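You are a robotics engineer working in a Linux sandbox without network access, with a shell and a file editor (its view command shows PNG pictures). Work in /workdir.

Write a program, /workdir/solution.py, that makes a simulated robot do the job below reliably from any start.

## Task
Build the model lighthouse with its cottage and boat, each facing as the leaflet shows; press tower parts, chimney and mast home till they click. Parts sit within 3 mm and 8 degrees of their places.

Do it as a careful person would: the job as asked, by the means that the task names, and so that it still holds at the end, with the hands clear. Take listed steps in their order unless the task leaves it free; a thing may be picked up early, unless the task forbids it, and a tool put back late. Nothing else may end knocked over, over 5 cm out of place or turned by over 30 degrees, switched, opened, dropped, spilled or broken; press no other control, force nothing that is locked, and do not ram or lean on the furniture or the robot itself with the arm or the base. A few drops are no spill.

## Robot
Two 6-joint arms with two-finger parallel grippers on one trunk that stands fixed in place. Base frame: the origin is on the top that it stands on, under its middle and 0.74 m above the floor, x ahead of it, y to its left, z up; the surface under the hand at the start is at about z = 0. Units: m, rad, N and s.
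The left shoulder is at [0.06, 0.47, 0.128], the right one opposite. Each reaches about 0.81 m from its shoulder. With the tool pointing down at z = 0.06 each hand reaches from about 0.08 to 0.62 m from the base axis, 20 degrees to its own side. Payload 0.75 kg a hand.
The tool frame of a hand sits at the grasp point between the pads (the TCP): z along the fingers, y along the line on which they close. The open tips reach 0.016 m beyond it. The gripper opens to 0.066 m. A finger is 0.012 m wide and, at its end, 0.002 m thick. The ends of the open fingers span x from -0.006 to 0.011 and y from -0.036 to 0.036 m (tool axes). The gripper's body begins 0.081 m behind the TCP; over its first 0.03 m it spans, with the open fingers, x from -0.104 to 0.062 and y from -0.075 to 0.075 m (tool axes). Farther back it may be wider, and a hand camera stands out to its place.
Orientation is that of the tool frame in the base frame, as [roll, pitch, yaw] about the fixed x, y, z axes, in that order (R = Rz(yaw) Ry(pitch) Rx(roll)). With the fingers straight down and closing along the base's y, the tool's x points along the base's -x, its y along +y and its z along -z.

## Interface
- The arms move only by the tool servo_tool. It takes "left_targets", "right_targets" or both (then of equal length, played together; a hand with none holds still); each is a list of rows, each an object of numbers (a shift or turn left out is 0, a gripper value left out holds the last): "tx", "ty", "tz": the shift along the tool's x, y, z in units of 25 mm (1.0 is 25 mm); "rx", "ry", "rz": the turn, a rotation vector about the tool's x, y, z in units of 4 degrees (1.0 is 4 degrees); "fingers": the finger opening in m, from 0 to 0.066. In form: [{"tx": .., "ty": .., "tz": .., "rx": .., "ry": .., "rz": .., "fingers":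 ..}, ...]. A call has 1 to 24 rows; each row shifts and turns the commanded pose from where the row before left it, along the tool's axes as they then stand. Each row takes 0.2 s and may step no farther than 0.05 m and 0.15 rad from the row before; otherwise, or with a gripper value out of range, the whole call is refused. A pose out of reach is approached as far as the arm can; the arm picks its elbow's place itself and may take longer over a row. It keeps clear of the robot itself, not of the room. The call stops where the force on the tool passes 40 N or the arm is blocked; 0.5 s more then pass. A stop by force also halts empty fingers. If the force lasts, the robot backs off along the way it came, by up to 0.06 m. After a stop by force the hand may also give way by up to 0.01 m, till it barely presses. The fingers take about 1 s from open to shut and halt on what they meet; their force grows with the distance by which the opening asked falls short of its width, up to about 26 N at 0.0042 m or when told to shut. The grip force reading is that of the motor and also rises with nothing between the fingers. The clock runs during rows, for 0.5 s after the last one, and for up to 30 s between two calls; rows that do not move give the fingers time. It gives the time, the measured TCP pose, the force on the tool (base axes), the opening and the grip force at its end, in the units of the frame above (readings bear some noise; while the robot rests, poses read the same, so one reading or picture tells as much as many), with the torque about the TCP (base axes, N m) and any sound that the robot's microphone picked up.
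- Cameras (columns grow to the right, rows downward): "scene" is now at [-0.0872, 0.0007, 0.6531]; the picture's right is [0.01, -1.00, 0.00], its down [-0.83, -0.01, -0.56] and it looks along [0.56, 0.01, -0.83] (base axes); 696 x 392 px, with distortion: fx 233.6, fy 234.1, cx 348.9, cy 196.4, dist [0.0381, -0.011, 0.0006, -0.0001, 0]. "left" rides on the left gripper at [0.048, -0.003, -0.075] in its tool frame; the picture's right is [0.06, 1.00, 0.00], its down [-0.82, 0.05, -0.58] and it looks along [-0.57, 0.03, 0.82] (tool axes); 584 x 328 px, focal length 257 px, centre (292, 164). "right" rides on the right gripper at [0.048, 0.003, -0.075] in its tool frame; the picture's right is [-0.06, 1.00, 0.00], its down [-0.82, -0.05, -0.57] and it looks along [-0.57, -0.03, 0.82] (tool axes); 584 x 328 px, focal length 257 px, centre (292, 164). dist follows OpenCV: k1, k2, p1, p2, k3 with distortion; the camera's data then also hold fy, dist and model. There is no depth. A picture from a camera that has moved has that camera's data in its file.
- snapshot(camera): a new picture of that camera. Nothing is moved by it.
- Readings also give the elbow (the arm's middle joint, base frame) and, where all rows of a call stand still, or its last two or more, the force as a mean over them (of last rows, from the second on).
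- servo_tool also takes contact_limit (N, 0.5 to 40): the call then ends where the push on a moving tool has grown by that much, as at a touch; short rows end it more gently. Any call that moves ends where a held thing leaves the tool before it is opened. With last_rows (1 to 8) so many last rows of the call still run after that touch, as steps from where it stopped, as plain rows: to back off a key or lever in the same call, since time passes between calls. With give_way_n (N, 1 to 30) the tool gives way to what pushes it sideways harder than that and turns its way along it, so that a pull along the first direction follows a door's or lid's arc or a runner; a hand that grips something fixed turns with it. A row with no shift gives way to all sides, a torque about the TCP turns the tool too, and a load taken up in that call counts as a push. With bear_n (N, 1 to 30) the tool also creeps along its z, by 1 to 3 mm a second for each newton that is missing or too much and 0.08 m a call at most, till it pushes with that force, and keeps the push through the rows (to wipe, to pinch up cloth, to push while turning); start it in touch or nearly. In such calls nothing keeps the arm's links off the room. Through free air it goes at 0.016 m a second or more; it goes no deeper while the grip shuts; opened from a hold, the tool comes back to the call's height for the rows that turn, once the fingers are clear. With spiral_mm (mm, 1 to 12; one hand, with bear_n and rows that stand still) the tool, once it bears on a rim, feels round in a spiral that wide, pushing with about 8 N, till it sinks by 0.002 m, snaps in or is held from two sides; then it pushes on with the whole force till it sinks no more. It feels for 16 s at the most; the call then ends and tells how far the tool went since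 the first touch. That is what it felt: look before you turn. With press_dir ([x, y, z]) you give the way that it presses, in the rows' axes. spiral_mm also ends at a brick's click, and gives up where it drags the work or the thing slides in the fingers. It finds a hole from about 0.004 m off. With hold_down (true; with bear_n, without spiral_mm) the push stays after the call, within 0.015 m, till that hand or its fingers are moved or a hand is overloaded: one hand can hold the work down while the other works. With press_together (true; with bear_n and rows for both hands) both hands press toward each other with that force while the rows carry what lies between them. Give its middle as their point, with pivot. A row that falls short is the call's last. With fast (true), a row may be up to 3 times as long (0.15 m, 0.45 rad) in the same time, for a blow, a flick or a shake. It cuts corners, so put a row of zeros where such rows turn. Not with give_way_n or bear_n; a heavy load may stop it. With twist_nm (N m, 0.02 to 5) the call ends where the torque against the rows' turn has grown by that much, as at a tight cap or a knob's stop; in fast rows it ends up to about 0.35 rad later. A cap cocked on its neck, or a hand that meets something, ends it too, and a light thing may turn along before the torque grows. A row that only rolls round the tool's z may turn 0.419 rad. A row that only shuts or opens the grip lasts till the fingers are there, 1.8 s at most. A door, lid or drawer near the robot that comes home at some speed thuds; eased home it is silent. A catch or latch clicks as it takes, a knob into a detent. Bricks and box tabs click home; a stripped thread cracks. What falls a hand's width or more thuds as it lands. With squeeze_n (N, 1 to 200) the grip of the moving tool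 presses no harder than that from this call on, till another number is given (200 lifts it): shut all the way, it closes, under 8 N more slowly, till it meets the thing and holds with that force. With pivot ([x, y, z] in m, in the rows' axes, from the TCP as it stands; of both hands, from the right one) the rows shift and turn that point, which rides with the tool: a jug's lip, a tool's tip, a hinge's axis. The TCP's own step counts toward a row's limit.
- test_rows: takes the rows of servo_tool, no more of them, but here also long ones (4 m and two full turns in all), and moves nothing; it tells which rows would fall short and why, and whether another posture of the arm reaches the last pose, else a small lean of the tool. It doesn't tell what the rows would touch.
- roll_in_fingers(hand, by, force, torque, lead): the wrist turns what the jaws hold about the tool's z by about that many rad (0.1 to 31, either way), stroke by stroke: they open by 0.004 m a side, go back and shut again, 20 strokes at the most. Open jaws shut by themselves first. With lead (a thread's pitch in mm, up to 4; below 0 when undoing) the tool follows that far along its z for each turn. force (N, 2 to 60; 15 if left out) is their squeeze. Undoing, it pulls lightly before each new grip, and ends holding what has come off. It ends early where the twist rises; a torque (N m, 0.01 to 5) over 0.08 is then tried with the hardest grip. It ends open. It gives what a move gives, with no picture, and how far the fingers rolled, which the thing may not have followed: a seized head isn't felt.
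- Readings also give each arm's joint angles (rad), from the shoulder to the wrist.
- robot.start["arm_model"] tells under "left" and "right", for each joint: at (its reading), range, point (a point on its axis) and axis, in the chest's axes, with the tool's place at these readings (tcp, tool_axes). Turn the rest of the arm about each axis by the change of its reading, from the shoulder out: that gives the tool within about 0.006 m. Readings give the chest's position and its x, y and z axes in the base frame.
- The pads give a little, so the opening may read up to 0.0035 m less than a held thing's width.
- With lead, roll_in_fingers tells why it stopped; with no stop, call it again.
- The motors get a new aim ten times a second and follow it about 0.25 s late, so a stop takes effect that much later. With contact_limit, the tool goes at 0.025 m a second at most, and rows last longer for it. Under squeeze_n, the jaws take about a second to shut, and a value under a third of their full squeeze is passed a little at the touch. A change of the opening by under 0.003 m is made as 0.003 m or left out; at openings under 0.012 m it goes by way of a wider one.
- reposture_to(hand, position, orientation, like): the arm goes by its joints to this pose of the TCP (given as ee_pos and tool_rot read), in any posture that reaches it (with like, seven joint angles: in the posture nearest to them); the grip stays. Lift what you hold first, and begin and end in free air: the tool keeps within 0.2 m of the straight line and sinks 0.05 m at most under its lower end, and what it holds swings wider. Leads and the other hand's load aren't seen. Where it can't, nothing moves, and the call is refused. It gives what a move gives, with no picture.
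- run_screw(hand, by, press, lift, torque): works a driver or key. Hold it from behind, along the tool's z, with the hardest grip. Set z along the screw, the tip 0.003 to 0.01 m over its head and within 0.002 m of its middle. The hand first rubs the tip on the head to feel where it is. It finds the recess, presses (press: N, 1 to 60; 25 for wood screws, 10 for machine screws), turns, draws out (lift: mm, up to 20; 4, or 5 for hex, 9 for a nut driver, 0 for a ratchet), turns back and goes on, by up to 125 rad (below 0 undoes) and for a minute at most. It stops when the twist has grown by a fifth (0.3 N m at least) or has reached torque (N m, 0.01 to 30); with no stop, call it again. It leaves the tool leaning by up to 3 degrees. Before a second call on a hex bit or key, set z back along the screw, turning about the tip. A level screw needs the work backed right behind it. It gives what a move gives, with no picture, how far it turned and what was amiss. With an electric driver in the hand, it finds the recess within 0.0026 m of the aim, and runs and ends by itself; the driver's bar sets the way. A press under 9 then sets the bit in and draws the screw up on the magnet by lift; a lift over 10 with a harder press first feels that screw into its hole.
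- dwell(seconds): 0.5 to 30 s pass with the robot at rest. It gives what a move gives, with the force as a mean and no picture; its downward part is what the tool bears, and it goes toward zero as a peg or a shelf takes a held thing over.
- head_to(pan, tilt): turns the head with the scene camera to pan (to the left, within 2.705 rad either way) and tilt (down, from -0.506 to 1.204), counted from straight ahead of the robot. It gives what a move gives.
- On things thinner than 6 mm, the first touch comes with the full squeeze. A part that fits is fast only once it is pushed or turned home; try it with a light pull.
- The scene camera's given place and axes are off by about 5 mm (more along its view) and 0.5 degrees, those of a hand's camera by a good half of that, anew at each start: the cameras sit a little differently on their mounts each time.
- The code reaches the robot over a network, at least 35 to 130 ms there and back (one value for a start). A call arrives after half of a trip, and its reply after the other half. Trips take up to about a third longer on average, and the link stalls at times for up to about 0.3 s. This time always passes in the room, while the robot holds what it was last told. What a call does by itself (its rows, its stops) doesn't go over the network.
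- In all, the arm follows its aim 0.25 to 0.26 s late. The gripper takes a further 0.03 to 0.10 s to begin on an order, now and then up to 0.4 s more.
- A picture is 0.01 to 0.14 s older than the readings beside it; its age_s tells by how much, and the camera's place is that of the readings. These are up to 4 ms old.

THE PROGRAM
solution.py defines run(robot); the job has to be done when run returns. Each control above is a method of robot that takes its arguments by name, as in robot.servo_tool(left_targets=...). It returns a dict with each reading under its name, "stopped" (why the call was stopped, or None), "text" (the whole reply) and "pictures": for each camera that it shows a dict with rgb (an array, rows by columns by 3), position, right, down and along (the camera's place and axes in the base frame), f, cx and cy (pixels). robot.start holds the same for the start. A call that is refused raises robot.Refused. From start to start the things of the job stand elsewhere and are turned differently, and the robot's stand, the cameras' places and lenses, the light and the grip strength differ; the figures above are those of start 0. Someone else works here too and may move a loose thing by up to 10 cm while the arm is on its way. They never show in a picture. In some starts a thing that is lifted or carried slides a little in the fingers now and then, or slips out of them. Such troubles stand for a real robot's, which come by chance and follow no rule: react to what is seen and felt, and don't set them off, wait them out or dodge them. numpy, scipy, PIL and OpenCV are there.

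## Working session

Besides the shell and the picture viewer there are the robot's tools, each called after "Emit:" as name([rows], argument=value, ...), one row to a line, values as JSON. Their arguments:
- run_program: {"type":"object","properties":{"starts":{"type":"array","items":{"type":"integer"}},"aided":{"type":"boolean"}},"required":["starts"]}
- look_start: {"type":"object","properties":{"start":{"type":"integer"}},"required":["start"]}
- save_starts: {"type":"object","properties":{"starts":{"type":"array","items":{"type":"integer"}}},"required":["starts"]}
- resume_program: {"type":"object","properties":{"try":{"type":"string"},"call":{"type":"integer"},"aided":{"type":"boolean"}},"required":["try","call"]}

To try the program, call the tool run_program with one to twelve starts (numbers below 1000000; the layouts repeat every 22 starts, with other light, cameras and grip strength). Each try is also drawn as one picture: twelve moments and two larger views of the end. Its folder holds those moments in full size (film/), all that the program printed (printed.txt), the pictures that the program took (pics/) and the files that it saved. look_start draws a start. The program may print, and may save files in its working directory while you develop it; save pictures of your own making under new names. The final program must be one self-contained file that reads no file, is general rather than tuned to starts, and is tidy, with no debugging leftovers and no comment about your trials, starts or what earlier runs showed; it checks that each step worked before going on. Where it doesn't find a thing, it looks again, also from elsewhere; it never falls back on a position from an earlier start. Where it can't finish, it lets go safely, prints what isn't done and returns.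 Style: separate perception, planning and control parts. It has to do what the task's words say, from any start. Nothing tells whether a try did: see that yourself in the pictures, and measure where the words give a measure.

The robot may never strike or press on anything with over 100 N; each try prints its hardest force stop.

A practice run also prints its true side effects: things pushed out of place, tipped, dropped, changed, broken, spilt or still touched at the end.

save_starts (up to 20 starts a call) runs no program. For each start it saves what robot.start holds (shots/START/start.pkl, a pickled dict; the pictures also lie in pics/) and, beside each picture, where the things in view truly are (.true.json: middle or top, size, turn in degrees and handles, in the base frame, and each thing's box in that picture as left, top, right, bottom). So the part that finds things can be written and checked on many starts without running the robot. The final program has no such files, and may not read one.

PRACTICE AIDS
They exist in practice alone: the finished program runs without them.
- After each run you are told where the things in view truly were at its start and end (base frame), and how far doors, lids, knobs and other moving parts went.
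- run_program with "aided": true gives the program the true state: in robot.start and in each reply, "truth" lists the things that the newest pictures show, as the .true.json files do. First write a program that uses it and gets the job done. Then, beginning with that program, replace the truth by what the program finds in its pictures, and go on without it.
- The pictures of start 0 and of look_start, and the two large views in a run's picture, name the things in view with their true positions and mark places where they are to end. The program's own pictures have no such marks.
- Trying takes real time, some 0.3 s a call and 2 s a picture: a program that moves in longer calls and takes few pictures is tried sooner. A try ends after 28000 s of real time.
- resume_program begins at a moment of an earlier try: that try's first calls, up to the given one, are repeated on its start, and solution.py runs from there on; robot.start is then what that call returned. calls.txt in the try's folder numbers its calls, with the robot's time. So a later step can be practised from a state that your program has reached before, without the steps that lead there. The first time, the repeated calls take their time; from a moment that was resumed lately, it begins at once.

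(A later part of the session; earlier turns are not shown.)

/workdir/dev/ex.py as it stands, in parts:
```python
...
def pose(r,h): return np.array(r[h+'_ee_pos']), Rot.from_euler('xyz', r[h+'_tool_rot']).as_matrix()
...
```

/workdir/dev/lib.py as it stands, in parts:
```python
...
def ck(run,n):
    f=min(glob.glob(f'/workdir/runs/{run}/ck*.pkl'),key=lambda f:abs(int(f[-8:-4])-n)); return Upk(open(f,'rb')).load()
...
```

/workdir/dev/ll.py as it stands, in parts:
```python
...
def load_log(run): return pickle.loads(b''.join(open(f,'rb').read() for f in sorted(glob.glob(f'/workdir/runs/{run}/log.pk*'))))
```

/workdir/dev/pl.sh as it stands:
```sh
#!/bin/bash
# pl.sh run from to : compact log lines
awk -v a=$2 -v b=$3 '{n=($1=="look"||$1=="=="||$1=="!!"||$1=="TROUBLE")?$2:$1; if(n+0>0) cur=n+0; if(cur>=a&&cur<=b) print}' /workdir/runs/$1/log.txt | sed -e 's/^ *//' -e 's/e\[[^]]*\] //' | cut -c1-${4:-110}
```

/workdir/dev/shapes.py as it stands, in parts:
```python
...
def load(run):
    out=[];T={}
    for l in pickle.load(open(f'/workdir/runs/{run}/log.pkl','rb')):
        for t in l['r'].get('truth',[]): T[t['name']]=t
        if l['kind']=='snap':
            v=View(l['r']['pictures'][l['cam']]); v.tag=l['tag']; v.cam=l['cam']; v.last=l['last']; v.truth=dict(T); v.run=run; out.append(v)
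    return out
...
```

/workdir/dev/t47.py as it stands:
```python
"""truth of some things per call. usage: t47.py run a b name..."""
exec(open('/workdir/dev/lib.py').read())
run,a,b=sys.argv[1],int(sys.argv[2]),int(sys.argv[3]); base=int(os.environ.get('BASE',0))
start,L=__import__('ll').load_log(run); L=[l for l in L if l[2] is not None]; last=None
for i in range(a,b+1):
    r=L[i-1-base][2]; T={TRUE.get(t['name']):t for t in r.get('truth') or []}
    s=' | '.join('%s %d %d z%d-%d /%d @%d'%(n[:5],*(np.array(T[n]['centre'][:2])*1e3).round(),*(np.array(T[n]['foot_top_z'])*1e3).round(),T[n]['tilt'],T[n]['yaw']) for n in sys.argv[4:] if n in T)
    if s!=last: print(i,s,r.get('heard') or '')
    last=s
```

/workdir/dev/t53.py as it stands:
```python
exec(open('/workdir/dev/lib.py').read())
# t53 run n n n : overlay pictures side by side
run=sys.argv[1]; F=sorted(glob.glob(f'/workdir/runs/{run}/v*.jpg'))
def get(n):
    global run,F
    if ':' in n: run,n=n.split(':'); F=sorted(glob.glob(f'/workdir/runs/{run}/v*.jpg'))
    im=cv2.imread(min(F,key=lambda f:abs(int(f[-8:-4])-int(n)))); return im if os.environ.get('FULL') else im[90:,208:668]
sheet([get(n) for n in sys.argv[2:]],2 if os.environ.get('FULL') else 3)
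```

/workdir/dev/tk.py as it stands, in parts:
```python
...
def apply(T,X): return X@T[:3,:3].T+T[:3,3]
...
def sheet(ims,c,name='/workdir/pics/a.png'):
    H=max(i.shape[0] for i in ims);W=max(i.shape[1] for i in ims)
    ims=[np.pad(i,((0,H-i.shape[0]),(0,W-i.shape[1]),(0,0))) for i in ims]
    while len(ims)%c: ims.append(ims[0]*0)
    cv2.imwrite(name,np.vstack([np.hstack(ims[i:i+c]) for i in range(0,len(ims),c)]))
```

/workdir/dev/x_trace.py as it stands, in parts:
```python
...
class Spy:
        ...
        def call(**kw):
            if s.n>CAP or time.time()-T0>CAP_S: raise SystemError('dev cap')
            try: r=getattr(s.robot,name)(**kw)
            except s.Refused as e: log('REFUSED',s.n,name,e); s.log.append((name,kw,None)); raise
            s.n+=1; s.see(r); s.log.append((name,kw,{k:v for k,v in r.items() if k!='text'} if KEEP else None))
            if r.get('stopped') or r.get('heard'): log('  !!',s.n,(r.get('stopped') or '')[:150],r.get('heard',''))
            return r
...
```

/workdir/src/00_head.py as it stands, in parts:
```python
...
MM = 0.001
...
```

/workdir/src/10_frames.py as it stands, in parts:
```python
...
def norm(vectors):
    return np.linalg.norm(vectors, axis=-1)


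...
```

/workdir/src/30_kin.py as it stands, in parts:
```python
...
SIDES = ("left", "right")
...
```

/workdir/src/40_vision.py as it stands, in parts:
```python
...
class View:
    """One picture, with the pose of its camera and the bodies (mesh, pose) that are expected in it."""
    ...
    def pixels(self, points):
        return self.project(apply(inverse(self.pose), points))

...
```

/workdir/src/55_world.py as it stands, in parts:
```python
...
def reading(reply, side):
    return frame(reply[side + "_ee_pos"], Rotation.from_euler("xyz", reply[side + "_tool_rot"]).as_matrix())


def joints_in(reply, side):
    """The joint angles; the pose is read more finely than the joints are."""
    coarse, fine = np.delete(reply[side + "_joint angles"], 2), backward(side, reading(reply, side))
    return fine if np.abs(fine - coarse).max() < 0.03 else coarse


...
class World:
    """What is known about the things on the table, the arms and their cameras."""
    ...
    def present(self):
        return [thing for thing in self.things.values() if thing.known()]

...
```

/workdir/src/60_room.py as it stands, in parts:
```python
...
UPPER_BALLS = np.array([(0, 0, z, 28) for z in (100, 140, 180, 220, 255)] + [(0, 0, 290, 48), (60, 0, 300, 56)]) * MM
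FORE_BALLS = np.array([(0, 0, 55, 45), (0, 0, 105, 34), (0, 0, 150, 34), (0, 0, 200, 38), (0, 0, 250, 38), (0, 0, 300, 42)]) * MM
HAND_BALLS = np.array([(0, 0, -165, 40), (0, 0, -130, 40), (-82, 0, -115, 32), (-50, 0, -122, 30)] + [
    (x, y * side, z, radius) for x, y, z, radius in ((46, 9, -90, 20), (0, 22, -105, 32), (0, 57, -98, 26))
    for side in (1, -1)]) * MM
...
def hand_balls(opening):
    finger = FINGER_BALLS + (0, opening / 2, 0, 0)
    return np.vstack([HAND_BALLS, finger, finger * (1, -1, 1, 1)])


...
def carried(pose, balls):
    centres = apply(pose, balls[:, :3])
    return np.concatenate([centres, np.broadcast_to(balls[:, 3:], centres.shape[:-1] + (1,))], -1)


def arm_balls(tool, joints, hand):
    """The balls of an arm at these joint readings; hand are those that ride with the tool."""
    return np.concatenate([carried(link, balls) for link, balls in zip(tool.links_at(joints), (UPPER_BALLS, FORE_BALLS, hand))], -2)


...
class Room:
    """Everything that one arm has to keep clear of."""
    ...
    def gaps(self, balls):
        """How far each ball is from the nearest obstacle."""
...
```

View /workdir/pics/a.png

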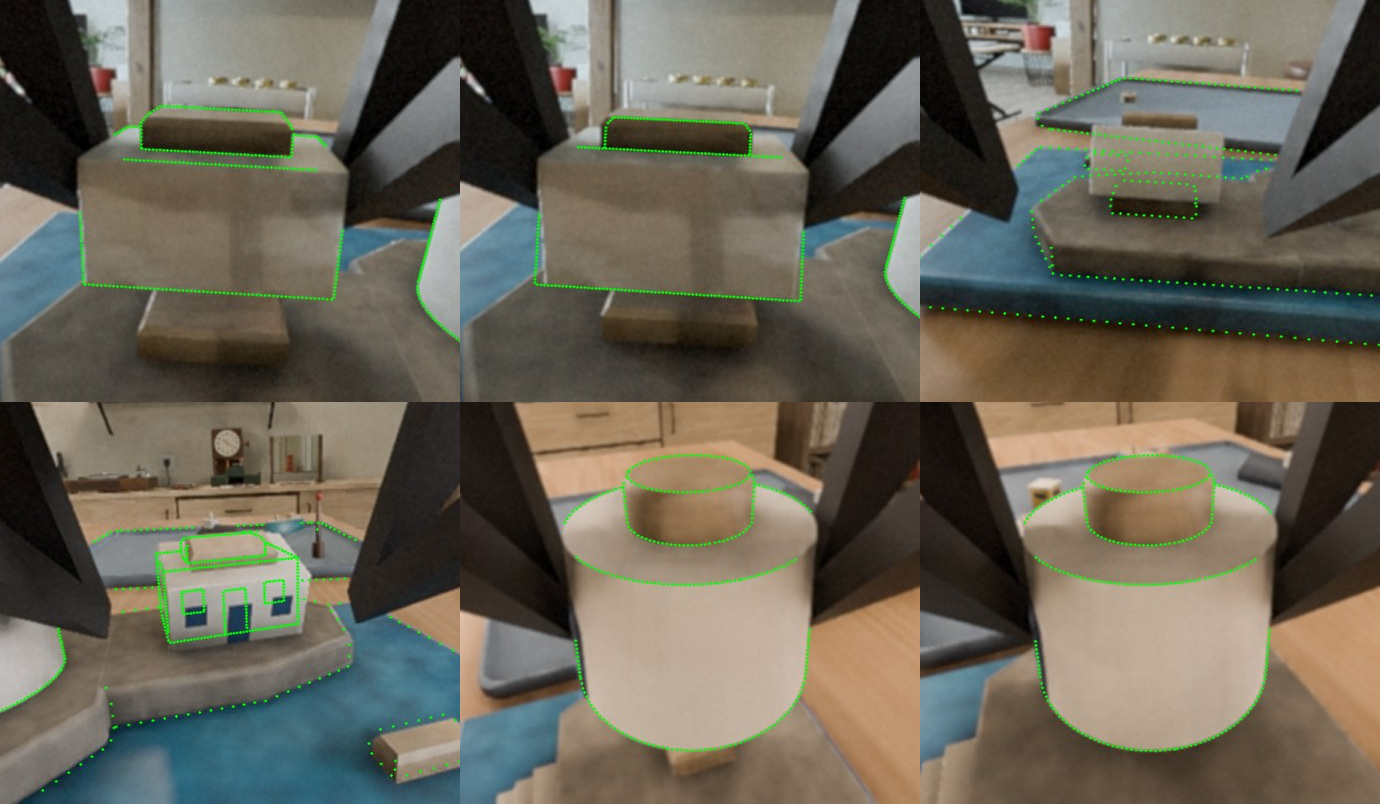

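```bash
cd /workdir && python3 dev/sm.py 037_start9 | cut -c1-170 | sed -n '/1042\|10[5-9][0-9] /,$p' ; bash dev/pl.sh 037_start9 1378 1378; bash dev/pl.sh 037_start9 1392 1404;  python3 dev/t47.py 037_start9 1395 1404 wheelhouse island; python3 dev/t47.py 037_start9 1100 1122 boat
```

```text
  1042 examine boat   0.79 m4730 True err[-3.9 1.6 -1.1] yaw 0 tilt 0/0
  1046 boat L5 > DOWN 5  
  1098 examine boat   0.50 0.60 m7432 True err[-1.9 0.5 -1.1] yaw -0 tilt 0/0
  1106 boat R40   boat@1114:.00 boat@1117:.00 boat@1121:.00! [T1121 the boat isn't where it was]
  1121 back off  
  1128 search ['boat']  
  1134 examine boat   0.73 m3925 True err[-1.8 0.9 -1.4] yaw 0 tilt 0/0
  1137 boat L0 > DOWN 0  
  1185 examine boat   0.50 0.60 m7238 True err[-2.7 -0.1 -1.2] yaw -0 tilt 0/0
  1193 boat R35   boat@1204:.35 boat@1208:.33 boat@1225:.15! [T1225 the boat doesn't show where the fingers should have it]
  1225 back off  
  1227 set_down boat right exact w5 lean 35   boat@1232:.15!
  1255 examine boat   0.57 0.62 m6555 True err[3.6 -0.2 -0.5] yaw 1 tilt 0/0
  1262 boat R35 > 34 x1 p9 
  1317 inspect boat   True [1.5 -0.0 -0.0 | -0.2 0.4 0.4] [1.5 -0.0 -0.0 | -0.2 0.4 0.4]
  1326 wheelhouse L20 pinch > DOWN 20  
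  1374 examine wheelhouse   0.76 True err[-0.7 -0.8 -1.2] yaw -180 tilt 0/0
  1378 wheelhouse R35   [T1401 stopped in row 2 (right hand): the force on the tool passed its limit ]
  1401 back off  
  1408 examine wheelhouse   0.60 True err[-0.3 1.4 -1.2] yaw -178 tilt 0/0
  1412 wheelhouse R45 > 45 x1 p9 
  1462 inspect wheelhouse   True [0.3 0.1 0.1 | 1.5 -1.1 1.3] [0.3 0.1 0.1 | 1.5 -1.1 1.3]
  1471 mast L25 > DOWN 25  
  1525 examine mast   0.80 True err[0.7 2.6 -1.3] tilt 0/0
  1529 mast R30 > 31 x4 p27  boat@1566:.20 [T1634 stopped in row 2 (right hand): the force on the tool passed its limit ]
  1641 inspect mast   True [-0.0 0.8 1.3 | 1.0 0.3 -0.0]
  1650 press again mast  
  1650 mast R40 top x1 p6  snap
  1683 review  
look 1378 l islan 0.84 st 0.96  err[-0.7 -0.1 -1.0] yaw -90 tilt 0/1
recognised 0.76 True
examined True  err[-0.7 -0.8 -1.2] yaw -180 tilt 0/0
== 1378 pick wheelhouse right exact w27 lean 35 at [ 0.36  -0.028  0.024] q [ 0.78  0.57  1.58  0.78  0.8  -1.
look 1392 r wheel 0.71  err[-0.6 -0.7 -1.2] yaw 0 tilt 0/0
1393 creep lag 2 -3 0 8 -4 -4 F 1 -0 4 op 43.0 
1394 creep lag 4 0 0 3 -5 0 F 0 -2 8 op 43.0 
1395 creep lag 5 5 0 2 -7 2 F -6 -7 9 op 43.0 
1396 creep lag 7 16 -2 0 -4 17 F -7 -9 15 op 43.0 
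look 1397 r wheel 0.71  err[-0.6 -0.6 -1.3] yaw 0 tilt 0/0
1398 creep lag 11 26 2 5 -7 32 F -12 -16 20 op 43.0 
1399 creep lag 15 36 2 -2 0 53 F -9 -15 23 op 43.0 
1400 creep lag 19 44 3 -6 3 69 F -13 -17 27 op 43.0 
!! 1401 stopped in row 2 (right hand): the force on the tool passed its limit at 40 N (the readings are from a
TROUBLE 1401 stopped in row 2 (right hand): the force on the tool passed its limit at 40 N (the readings are f
== 1401 back off
1402 cmd lag 0 -19 -4 0 -3 -3 F 1 1 -6 op 43.0 
1403 grip lag 0 -19 -4 0 -3 -3 F 1 1 -6 op 43.0 
1404 creep lag 0 -24 0 4 -3 -7 F 1 1 -8 op 43.0 
1395 wheel 358 -28 z0-20 /0 @60 | islan 515 -18 z0-40 /0 @15 
1399 wheel 358 -28 z0-20 /0 @60 | islan 516 -18 z0-40 /0 @14 
1404 wheel 359 -27 z0-20 /0 @60 | islan 516 -18 z0-40 /0 @14 
1100 boat 385 76 z0-27 /0 @0 
1112 boat 386 77 z0-27 /0 @0 
1113 boat 439 117 z0-27 /0 @2 
```

```bash
cd /workdir && python3 dev/sm.py 037_start13 | cut -c1-170 | sed -n '/ 8[6-9][0-9] /,/ 1327 /p'; bash dev/pl.sh 037_start13 946 949; bash dev/pl.sh 037_start13 1163 1163; bash dev/pl.sh 037_start13 1177 1184; python3 dev/t47.py 037_start13 1160 1327 chimney | head -12;  bash dev/pl.sh 037_start17 1299 1299; bash dev/pl.sh 037_start17 1315 1321; bash dev/pl.sh 037_start15 352 358
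```

```text
  880 inspect cottage   True [-0.6 0.1 -0.1 | 0.3 -0.2 0.4] [-0.6 0.1 -0.1 | 0.3 -0.2 0.4]
  890 examine roof   0.73 m5126 True err[-0.9 1.3 -0.5] yaw -0 tilt 0/0
  893 roof L15 > DOWN 15  
  943 examine roof   0.81 m4927 True err[-2.1 0.5 -1.1] yaw 0 tilt 0/0
  946 roof R45   [T949 there is no free path for the right arm]
  949 back off  
  950 examine roof   0.80 m4923 True err[-2.2 0.9 -1.1] yaw 0 tilt 0/0
  953 roof R55   [T956 there is no free path for the right arm]
  956 back off  
  957 examine roof   0.80 m4953 True err[-2.4 0.8 -1.2] yaw 0 tilt 0/0
  960 roof R45   [T963 there is no free path for the right arm]
  963 back off  
  964 examine roof   0.79 m5169 True err[-2.3 0.8 -1.2] yaw 0 tilt 0/0
  967 roof L30 > DOWN 30  
  1015 examine roof   0.72 m5319 True err[-1.3 -1.1 -0.6] yaw -0 tilt 0/0
  1021 roof R35 > 36 x3 p9 
  1095 inspect roof   True [0.2 -0.7 0.5 | -0.4 -0.2 0.7] [0.2 -0.7 0.5 | -0.4 -0.2 0.7]
  1103 examine chimney   0.70 0.76 True err[-0.1 2.2 -0.0] tilt 90/90
  1109 mast L25 > DOWN 25  
  1156 examine chimney   0.69 0.71 True err[0.7 0.6 0.1] tilt 90/90
  1163 chimney L47 pinch   [T1184 the fingers don't get down to the chimney]
  1184 back off  
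  1191 examine chimney   0.70 0.73 True err[1.0 0.9 -0.2] tilt 90/90
  1198 chimney L50 pinch   [T1219 the fingers don't get down to the chimney]
  1219 back off  
  1226 examine chimney   0.69 0.71 True err[0.7 1.2 -0.2] tilt 90/90
  1233 chimney L56 pinch   [T1255 the fingers don't get down to the chimney]
  1255 back off  
  1262 examine chimney   0.69 0.71 True err[0.6 1.5 -0.3] tilt 90/90
  1269 chimney L56 pinch > DOWN 56  
  1319 examine chimney   0.88 0.82 True err[-1.0 2.0 -0.2] tilt 90/90
  1327 chimney L-45 > 46 x3 p9  snap
look 946 l islan 0.78  err[-2.2 0.4 -0.7] yaw 0 tilt 0/0
recognised 0.81 True
facings best 0 margin 4927
examined True  err[-2.1 0.5 -1.1] yaw 0 tilt 0/0
== 946 pick roof right exact w56 lean 45 at [0.256 0.183 0.019] q [ 1.46  1.08  0.68 -0.73  0.92  1.31]
948 travel lag 0 -17 -17 -1 0 1 F 2 0 -5 op 66.1 
949 grip lag 2 -19 -2 -8 3 7 F 8 0 4 op 66.1 
TROUBLE 949 there is no free path for the right arm
== 949 back off
look 1163 l ft 0.86 peg 0.71  err[1.0 0.3 0.1] tilt 90/90
recognised 0.71 True
examined True  err[0.7 0.6 0.1] tilt 90/90
== 1163 pick chimney left pinch w21 lean 47 at [0.663 0.161 0.024] q [ 0.29  1.02  0.82  0.82  0.93 -1.31]
1177 creep lag 1 -10 -3 1 -1 -7 F -16 5 3 op 36.9 
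1178 creep lag 0 -4 -3 1 -2 0 F 4 0 5 op 36.9 
look 1179 l ft 0.99 chimn 0.83  err[0.2 1.5 0.0] tilt 90/90
1180 creep lag 3 0 -4 -2 -2 0 F -7 4 7 op 36.9 
1181 creep lag 6 1 -7 -4 1 1 F -1 2 8 op 37.2 
1182 creep lag 11 1 -7 -6 0 -2 F -16 5 8 op 36.9 
1183 creep lag 14 1 -6 -1 2 -5 F -18 6 6 op 36.9 
1184 creep lag 18 0 -1 1 0 -6 F -10 4 6 op 36.9 
TROUBLE 1184 the fingers don't get down to the chimney
== 1184 back off
1160 chimn 664 160 z2-19 /90 @89 
1288 chimn 664 160 z2-19 /90 @102 
1289 chimn 663 160 z2-19 /90 @101 
1290 chimn 660 161 z2-19 /91 @100 
1291 chimn 660 161 z10-27 /91 @99 
1292 chimn 661 161 z20-37 /90 @100 
1293 chimn 658 183 z56-73 /91 @99 
1295 chimn 519 244 z44-61 /88 @-2 
1296 chimn 481 326 z68-85 /91 @-139 
1297 chimn 481 326 z69-86 /91 @-140 
1299 chimn 482 329 z57-74 /91 @-140 
1300 chimn 487 334 z43-60 /90 @-138 
look 1299 l ft 0.88  err[-4.2 3.3 -0.5] yaw 1 tilt 0/0
facings best 0 margin 913
examined True  err[-4.1 3.3 -0.5] yaw 1 tilt 0/0
== 1299 pick cottage left exact w34 lean 50 at [0.679 0.488 0.022] q [ 0.22  0.93  1.02 -0.96  1.08  1.64]
1315 creep lag 0 -4 -3 -8 0 0 F 1 0 2 op 50.0 
look 1316 l cotta 0.71  err[-4.1 3.2 -0.5] yaw 0 tilt 0/0
1317 creep lag 0 -8 -3 -11 -2 0 F -6 2 3 op 50.0 
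1318 creep lag 0 -30 -3 -11 1 7 F 6 -1 -2 op 50.0 
1319 creep lag 1 -33 -4 -6 2 2 F 16 -4 -5 op 50.0 
1320 creep lag 1 -36 -10 -1 4 -2 F 18 -3 -5 op 50.0 
1321 creep lag 2 -38 -15 0 5 -4 F 3 -0 -5 op 50.0 
TROUBLE 1321 the fingers don't get down to the cottage
== 1321 back off
352 creep lag 1 -7 4 10 -11 -9 F 0 1 3 op 65.6 
look 353 r ft 0.82 foot 0.68  err[-2.2 -0.2 -0.5] yaw -1 tilt 0/0
354 creep lag -1 -10 8 12 -11 -10 F 1 2 3 op 65.6 
355 creep lag -2 -11 5 12 -10 -8 F 2 3 3 op 65.6 
356 creep lag -3 -12 -2 6 0 -5 F 3 4 3 op 65.6 
357 creep lag -4 -13 -8 3 5 -2 F 1 0 0 op 65.6 
358 creep lag -3 -15 -13 1 3 -2 F -7 -7 -2 op 65.6 
TROUBLE 358 the fingers don't get down to the foot
== 358 back off
```

```bash
cd /workdir && grep -E "^ +(131[5-9]|132[01]) " runs/037_start17/log.txt | cut -c1-70; grep -E "^ +(35[2-8]) |== 337 " runs/037_start15/log.txt | cut -c1-120;  grep -E "^ +(117[6-9]|118[0-4]) " runs/037_start13/log.txt | cut -c1-70; grep -E "^ +(139[0-9]) " runs/037_start9/log.txt | cut -c1-70; grep -B7 "get down" runs/037_start4/log.txt runs/037_start16/log.txt -h | cut -c1-70; FULL=1 python3 dev/t53.py 037_start9 1397 1225 037_start13:1179 037_start18:513
```

```text
    1315 creep e[0.1 0.1 0.2] lag 0 -4 -3 -8 0 0 F 1 0 2 op 50.0 
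    1317 creep e[-0.5 0.5 -2.2] lag 0 -8 -3 -11 -2 0 F -6 2 3 op 50.0 
    1318 creep e[-0.1 0.4 -3.6] lag 0 -30 -3 -11 1 7 F 6 -1 -2 op 50.0
    1319 creep e[-0.1 0.9 -3.2] lag 1 -33 -4 -6 2 2 F 16 -4 -5 op 50.0
    1320 creep e[-1.1 1.1 -4.4] lag 1 -36 -10 -1 4 -2 F 18 -3 -5 op 50
    1321 creep e[-1.6 1.0 -4.4] lag 2 -38 -15 0 5 -4 F 3 -0 -5 op 50.0
== 337 pick foot right exact w56 lean 30 at [ 0.415 -0.013  0.026] q [ 0.82  0.62  1.44  0.41  0.65 -0.7 ]
    352 creep e[0.9 1.8 2.3] lag 1 -7 4 10 -11 -9 F 0 1 3 op 65.6 
    354 creep e[-0.1 1.9 0.4] lag -1 -10 8 12 -11 -10 F 1 2 3 op 65.6 
    355 creep e[-1.1 0.8 -1.2] lag -2 -11 5 12 -10 -8 F 2 3 3 op 65.6 
    356 creep e[-1.7 -0.0 -3.1] lag -3 -12 -2 6 0 -5 F 3 4 3 op 65.6 
    357 creep e[-1.4 -0.4 -3.3] lag -4 -13 -8 3 5 -2 F 1 0 0 op 65.6 
    358 creep e[-2.1 -1.6 -3.9] lag -3 -15 -13 1 3 -2 F -7 -7 -2 op 65.6 
    1176 creep e[0.5 -0.4 -0.0] lag 1 -8 -2 11 0 0 F 6 -1 4 op 36.9 
    1177 creep e[-0.5 -1.3 -0.8] lag 1 -10 -3 1 -1 -7 F -16 5 3 op 36.
    1178 creep e[-0.0 -1.3 3.4] lag 0 -4 -3 1 -2 0 F 4 0 5 op 36.9 
    1180 creep e[1.3 1.0 3.8] lag 3 0 -4 -2 -2 0 F -7 4 7 op 36.9 
    1181 creep e[1.7 2.0 2.5] lag 6 1 -7 -4 1 1 F -1 2 8 op 37.2 
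    1182 creep e[2.1 3.6 0.9] lag 11 1 -7 -6 0 -2 F -16 5 8 op 36.9 
    1183 creep e[2.5 3.8 0.6] lag 14 1 -6 -1 2 -5 F -18 6 6 op 36.9 
    1184 creep e[2.3 3.6 0.6] lag 18 0 -1 1 0 -6 F -10 4 6 op 36.9 
    1390 creep e[-0.7 -0.8 0.6] lag 3 -7 1 12 -16 -10 F -3 -3 3 op 43.
    1391 creep e[2.0 -0.1 5.0] lag 5 0 5 16 -17 -11 F -4 -7 9 op 43.0 
    1393 creep e[0.2 0.7 -1.2] lag 2 -3 0 8 -4 -4 F 1 -0 4 op 43.0 
    1394 creep e[0.4 0.6 1.3] lag 4 0 0 3 -5 0 F 0 -2 8 op 43.0 
    1395 creep e[0.7 0.3 3.8] lag 5 5 0 2 -7 2 F -6 -7 9 op 43.0 
    1396 creep e[2.5 0.4 7.1] lag 7 16 -2 0 -4 17 F -7 -9 15 op 43.0 
    1398 creep e[4.1 0.2 9.6] lag 11 26 2 5 -7 32 F -12 -16 20 op 43.0
    1399 creep e[5.1 0.9 9.2] lag 15 36 2 -2 0 53 F -9 -15 23 op 43.0 
    308 creep e[1.8 -0.7 0.4] lag -1 -28 6 4 -13 -6 F 1 -1 -1 op 65.8 
  look 309 r foot 0.75  err[-1.8 -0.6 0.4] yaw 1 tilt 0/0
    310 creep e[0.3 1.1 -1.7] lag -1 -28 -2 -3 1 3 F 11 11 -0 op 65.8 
    311 creep e[-0.6 -0.3 -1.8] lag -1 -31 2 -2 -9 -3 F -9 -8 -1 op 65
    312 creep e[0.4 -0.3 -1.3] lag -1 -32 2 -2 -7 -4 F 9 7 -1 op 65.8 
    313 creep e[0.4 -0.3 -1.3] lag 0 -34 4 -2 -8 0 F 6 5 -2 op 65.8 
    314 creep e[-0.9 -1.0 -4.0] lag 0 -36 0 -4 -8 3 F 17 16 -3 op 65.8
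TROUBLE 314 the fingers don't get down to the foot
--
    114 creep e[-0.2 -2.7 -0.3] lag 1 -6 1 -1 -9 1 F -1 0 5 op 64.4 
  look 115 r st 0.91 nrr 0.93 nwr 0.83 wrr 0.81  err[-3.1 -2.5 0.2] ti
    116 creep e[0.5 -1.1 -0.1] lag 1 -5 -1 1 -1 -2 F 1 1 5 op 64.4 
    117 creep e[0.6 -1.1 -0.1] lag 2 -5 -2 3 2 -3 F 2 0 5 op 64.4 
    118 creep e[0.5 -1.1 -0.2] lag 3 -4 -4 5 6 -4 F 2 0 4 op 64.4 
    119 creep e[-1.9 -0.4 -1.2] lag 1 -4 -8 7 1 -3 F -6 -0 2 op 64.4 
    120 creep e[-3.0 0.6 -2.6] lag 1 -6 -8 -2 -5 4 F -10 -1 1 op 64.4 
TROUBLE 120 the fingers don't get down to the wide red ring
```

View /workdir/pics/a.png

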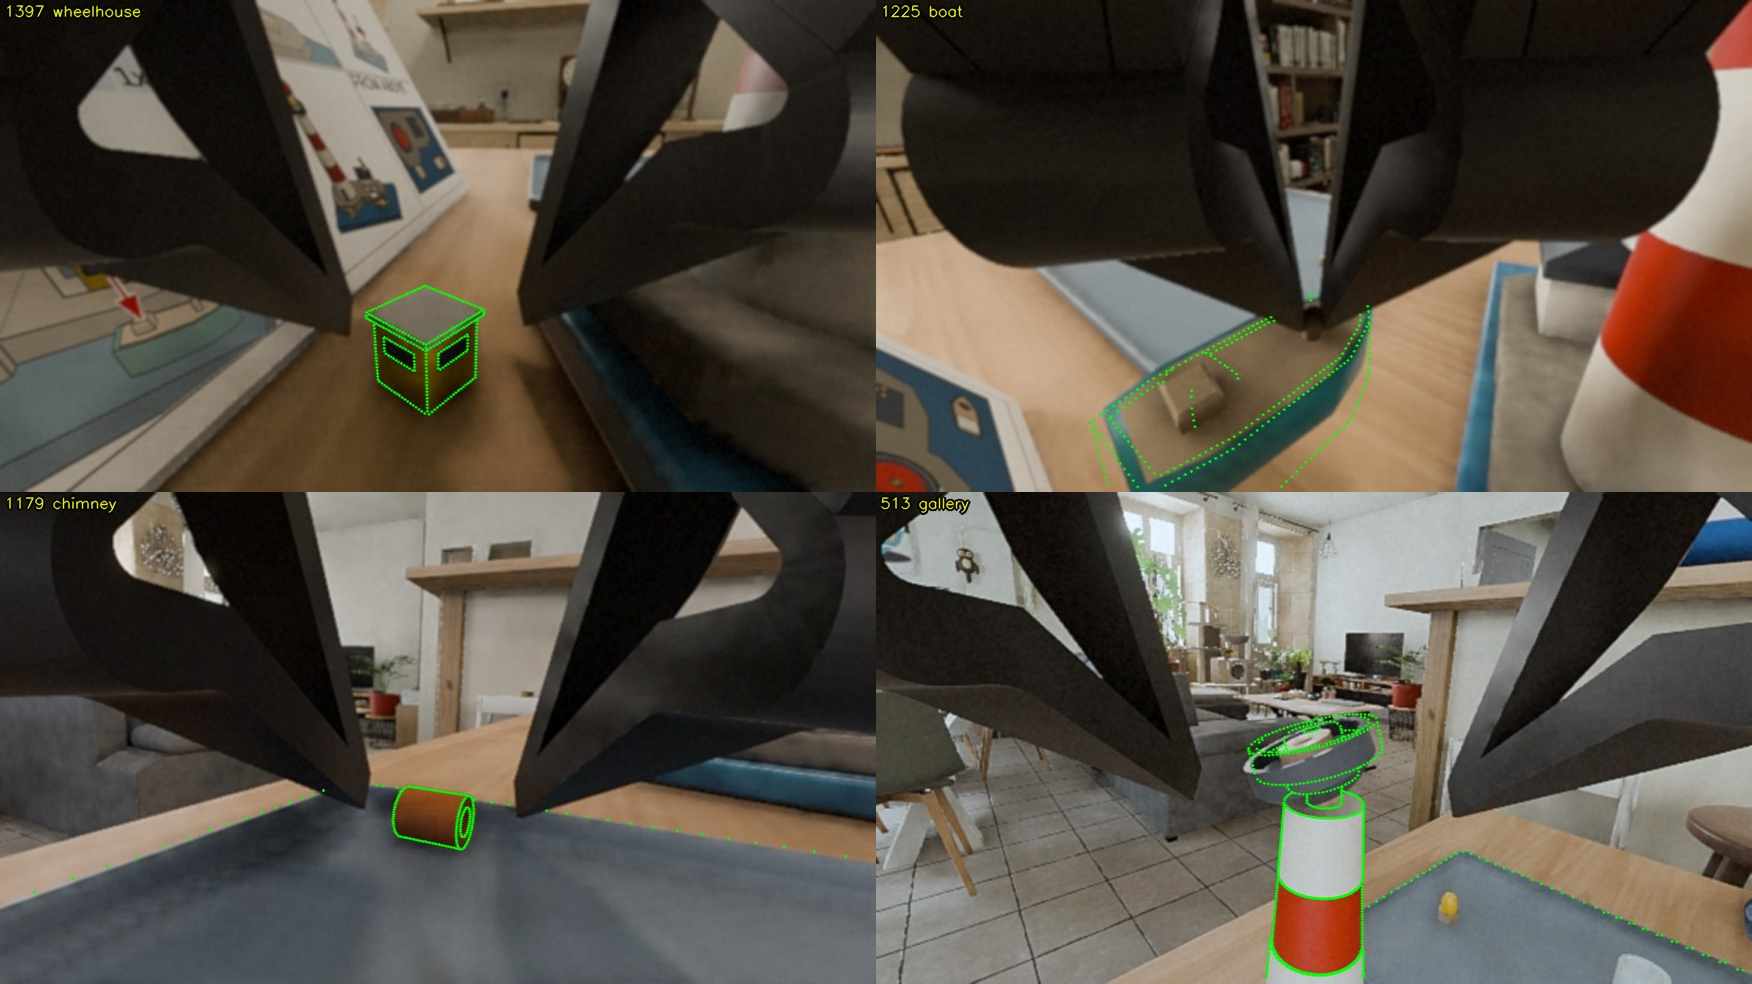

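```bash
cd /workdir && cat > dev/t64.py <<'EOF'
"""nearest balls at a call. t64 run ck call side [without]"""
exec(open('/workdir/dev/lib.py').read())
run,c,n,side=sys.argv[1],int(sys.argv[2]),int(sys.argv[3]),sys.argv[4]
w=ck(run,c).world; L=[l for l in __import__('ll').load_log(run)[1] if l[2] is not None]; r=L[n-1][2]
q=joints_in(r,side); H=hand_balls(r[side+'_opening']); B=arm_balls(w.tools[side],q,H); loc=np.vstack([UPPER_BALLS,FORE_BALLS,H])
for t in w.present():
    g=Room(w,[o for o in w.present() if o is not t]); g.ground=type('G',(),{'distance':staticmethod(lambda p:np.ones(len(p)))}); g=g.gaps(B)
    if g.min()<.02: print(t.name,[(int(i),(loc[i]/MM).round().tolist(),round(float(g[i]/MM),1)) for i in np.argsort(g)[:3]])
EOF
python3 dev/t64.py 037_start9 1408 1395 right; python3 dev/t64.py 037_start20 1812 1807 right; cat runs/037_*/log.txt | awk '$2=="creep"{print $8}' | sort -n | uniq -c | tail -14 | tr '\n' ';'
```

```text
leaflet [(23, [8.0, 22.0, 15.0, 1.0], 17.1), (30, [-2.0, 22.0, 15.0, 1.0], 17.7), (24, [8.0, 24.0, 9.0, 2.0], 18.1)]
island [(38, [8.0, -24.0, 9.0, 2.0], 9.9), (40, [8.0, -27.0, -12.0, 6.0], 10.0), (37, [8.0, -22.0, 15.0, 1.0], 10.8)]
wide white ring [(22, [0.0, -57.0, -98.0, 26.0], 6.3), (50, [-6.0, -35.0, -65.0, 16.0], 19.6), (20, [0.0, -22.0, -105.0, 32.0], 27.7)]
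foot [(49, [-6.0, -32.0, -45.0, 12.0], 17.8), (42, [10.0, -32.0, -45.0, 12.0], 21.1), (50, [-6.0, -35.0, -65.0, 16.0], 21.5)]
wheelhouse [(23, [8.0, 22.0, 15.0, 1.0], 7.3), (24, [8.0, 24.0, 9.0, 2.0], 8.1), (37, [8.0, -22.0, 15.0, 1.0], 8.9)]
wide red ring [(22, [0.0, -57.0, -98.0, 26.0], 7.8), (50, [-6.0, -35.0, -65.0, 16.0], 16.0), (49, [-6.0, -32.0, -45.0, 12.0], 18.6)]
narrow red ring [(22, [0.0, -57.0, -98.0, 26.0], 15.4), (20, [0.0, -22.0, -105.0, 32.0], 32.7), (15, [-82.0, 0.0, -115.0, 32.0], 37.9)]
island [(23, [8.0, 12.0, 15.0, 1.0], 16.6), (24, [8.0, 12.0, 9.0, 2.0], 18.6), (37, [8.0, -12.0, 15.0, 1.0], 20.3)]
wheelhouse [(25, [8.0, 14.0, 0.0, 4.0], 1.6), (26, [8.0, 16.0, -12.0, 6.0], 3.1), (32, [-3.0, 14.0, 0.0, 4.0], 4.8)]
mast [(31, [-2.0, 12.0, 9.0, 2.0], 3.3), (30, [-2.0, 12.0, 15.0, 1.0], 3.6), (23, [8.0, 12.0, 15.0, 1.0], 3.7)]
boat [(37, [8.0, -12.0, 15.0, 1.0], 5.6), (23, [8.0, 12.0, 15.0, 1.0], 5.7), (24, [8.0, 12.0, 9.0, 2.0], 7.8)]
     12 2;      6 3;      1 4;      1 5;      1 7;      2 9;      1 14;      1 16;      1 20;      1 26;      1 36;      1 42;      1 44;      1 66;
```

```bash
cd /workdir && ls runs/037_start9/film | head -20; python3 -c "
import cv2,glob
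for f in sorted(glob.glob('runs/037_start9/film/*'))[:14:4]: print(f,cv2.imread(f).shape)
"; cat > /tmp/v.py <<'EOF'
exec(open('/workdir/dev/lib.py').read())
ims=[]
for a in ['0','3','113']:
    st=pickle.load(open(f'/workdir/shots/{a}/start.pkl','rb')); v=View(st['pictures']['scene'])
    for side in SIDES[:1]:
        T=reading(st,side); c=v.pixels(apply(T,[[0,0,-.05]]))[0].astype(int); s=6; o=c-40
        im=cv2.resize(v.image[o[1]:o[1]+80,o[0]:o[0]+80,::-1].astype('f4'),None,fx=s,fy=s,interpolation=cv2.INTER_CUBIC); im=(255*(im.clip(0,255)/255)**.6).astype('u1')
        B=carried(T,hand_balls(.066)[len(HAND_BALLS):][:7])
        for b in B:
            p=(v.pixels(b[None,:3])[0]-o+.5)*s; cv2.circle(im,tuple(p.astype(int).tolist()),int(b[3]/norm(b[:3]-v.pose[:3,3])*234*s),(0,255,0),1)
        ims.append(im)
sheet(ims,3)
EOF
python3 /tmp/v.py
```

```text
00_0s.png
01_67s.png
02_170s.png
03_241s.png
04_372s.png
05_569s.png
06_864s.png
07_1121s.png
08_1384s.png
09_1618s.png
10_2025s.png
11_2399s.png
runs/037_start9/film/00_0s.png (400, 640, 3)
runs/037_start9/film/04_372s.png (400, 640, 3)
runs/037_start9/film/08_1384s.png (400, 640, 3)
```

View /workdir/pics/a.png

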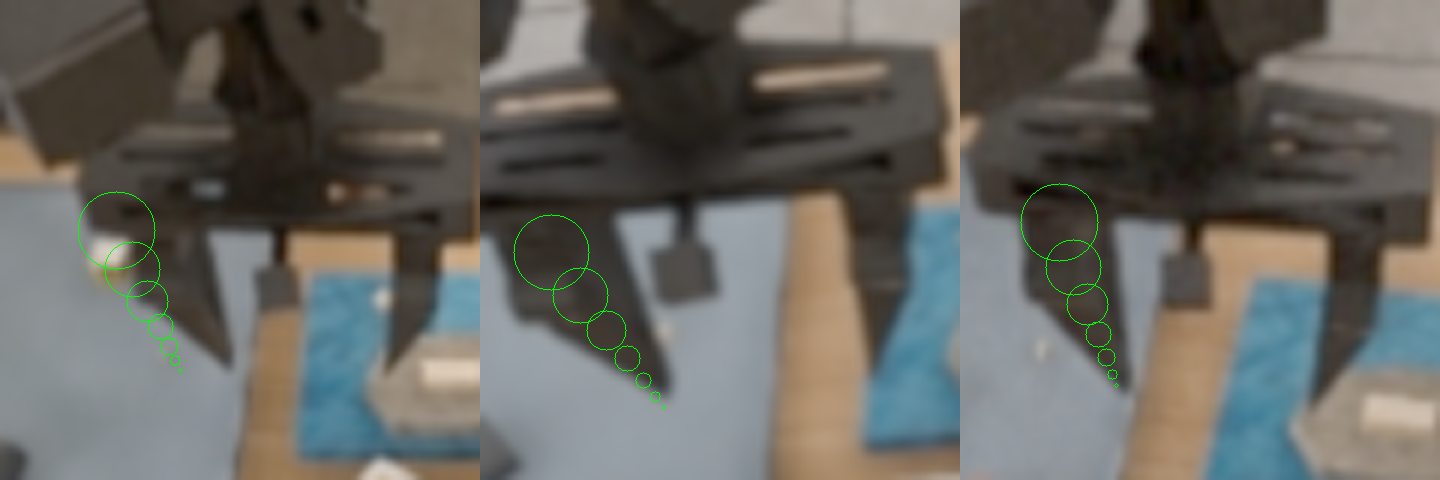

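```bash
cd /workdir && cat > /tmp/v.py <<'EOF'
exec(open('/workdir/dev/lib.py').read())
sys.path.insert(0,'/workdir/dev')
st,L=__import__('ll').load_log('037_start14'); op={s:.066 for s in SIDES}; G={}
for n,k,r in L:
    if not r: continue
    if 'left_opening' in r and n!='snapshot': op={s:r[s+'_opening'] for s in SIDES}
    if n=='snapshot' and k['camera']=='left': G.setdefault(round(op['left']*1e3),[]).append((op['left'],r['pictures']['left']['rgb']))
print({k:(len(v),round(np.mean([a for a,b in v])*1e3,1)) for k,v in G.items()})
w=World(st); print(w.mounts['left'].round(4), st['pictures']['left']['f'])
ims=[]
for k in (max(G),min(G,key=lambda k:abs(k-12))):
    im=np.mean([b for a,b in G[k]],0)[::-1,::-1,::-1][:260,:290]; im=(255*(im/255)**.5).astype('u1'); im=cv2.resize(im,None,fx=2.5,fy=2.5,interpolation=cv2.INTER_CUBIC); ims.append(im)
sheet(ims,2)
EOF
python3 /tmp/v.py
```

```text
{66: (29, np.float64(66.0)), 51: (4, np.float64(51.2)), 56: (4, np.float64(56.0)), 39: (4, np.float64(39.0)), 29: (4, np.float64(29.0)), 12: (4, np.float64(11.8)), 44: (8, np.float64(43.8)), 27: (8, np.float64(27.1)), 36: (4, np.float64(36.0)), 18: (4, np.float64(18.0)), 28: (4, np.float64(27.9)), 11: (4, np.float64(11.0))}
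[[ 0.058 -0.816 -0.576  0.047]
 [ 0.998  0.048  0.034 -0.002]
 [-0.    -0.577  0.817 -0.075]
 [ 0.     0.     0.     1.   ]] 257.0
```

View /workdir/pics/a.png

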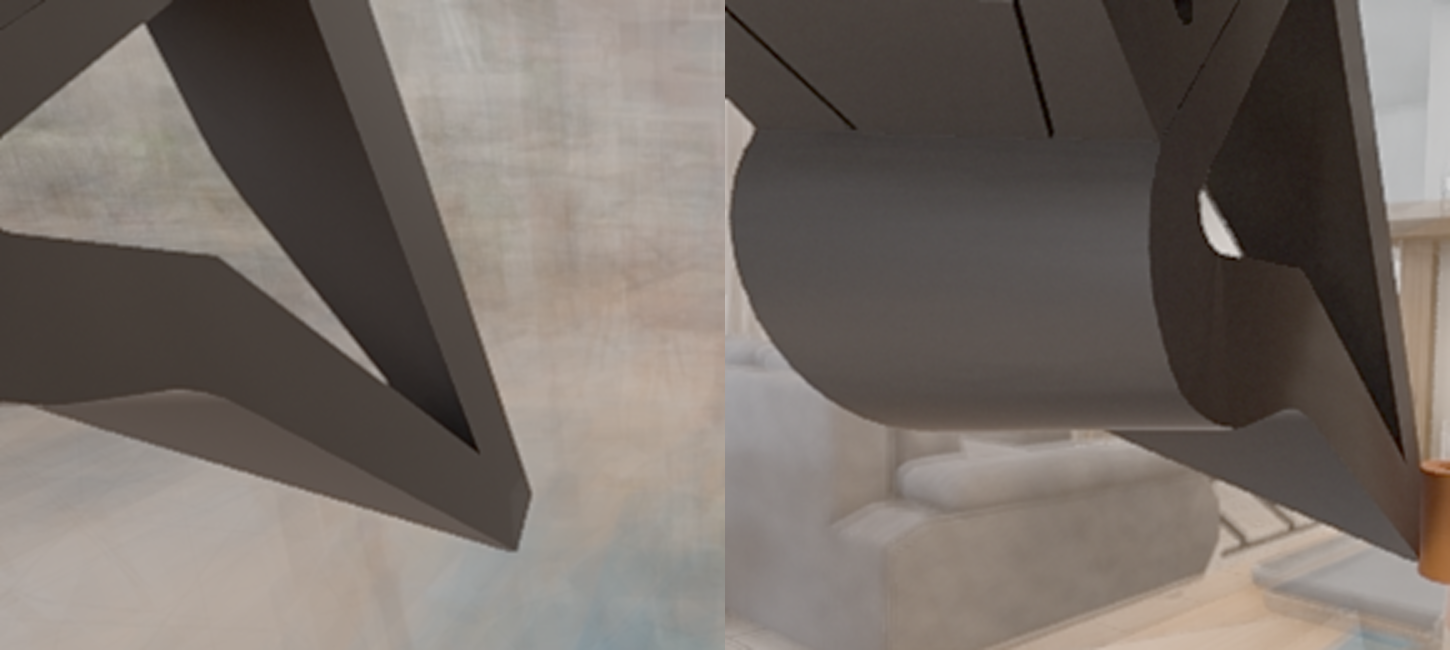

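```bash
cd /workdir && cat > /tmp/v.py <<'EOF'
import numpy as np
R=np.array([[ 0.058,-0.816,-0.576],[0.998,0.048,0.034],[0,-0.577,0.817]]); c=np.array([47,-2,-75.])
def ray(u,v): return R@np.array([(583-((u+.5)/2.5-.5)-292)/257,(327-((v+.5)/2.5-.5)-164)/257,1])
o1,o2=c-(0,33,0),c-(0,5.9,0)
def tri(a,b):
    r1,r2=ray(*a),ray(*b); t=np.linalg.lstsq(np.c_[r1,-r2],o2-o1,rcond=None)[0]; return (o1+t[0]*r1).round(1),(o2+t[1]*r2).round(1)
for n,a,b in (('tip',(517,549),(693,560)),('lower kink',(205,392),(573,412)),('upper kink',(218,256),(578,268))): print(n,*tri(a,b))
n2=np.cross(ray(693,560),ray(385,431))
for p in ((400,514),(276,477),(35,405)):
    r=ray(*p); print('far edge',(o1+r*((o2-o1)@n2)/(r@n2)).round(1))
EOF
python3 /tmp/v.py
```

```text
tip [ 9.7 -0.3 18. ] [ 9.9 -0.3 18. ]
lower kink [ 21.3   4.7 -37.4] [ 21.4   4.7 -37.3]
upper kink [ 12.3   5.1 -42.4] [ 12.2   5.2 -42.5]
far edge [13.1  9.1 -0. ]
far edge [ 16.2  15.3 -14.5]
far edge [ 19.9  23.1 -32.4]
```

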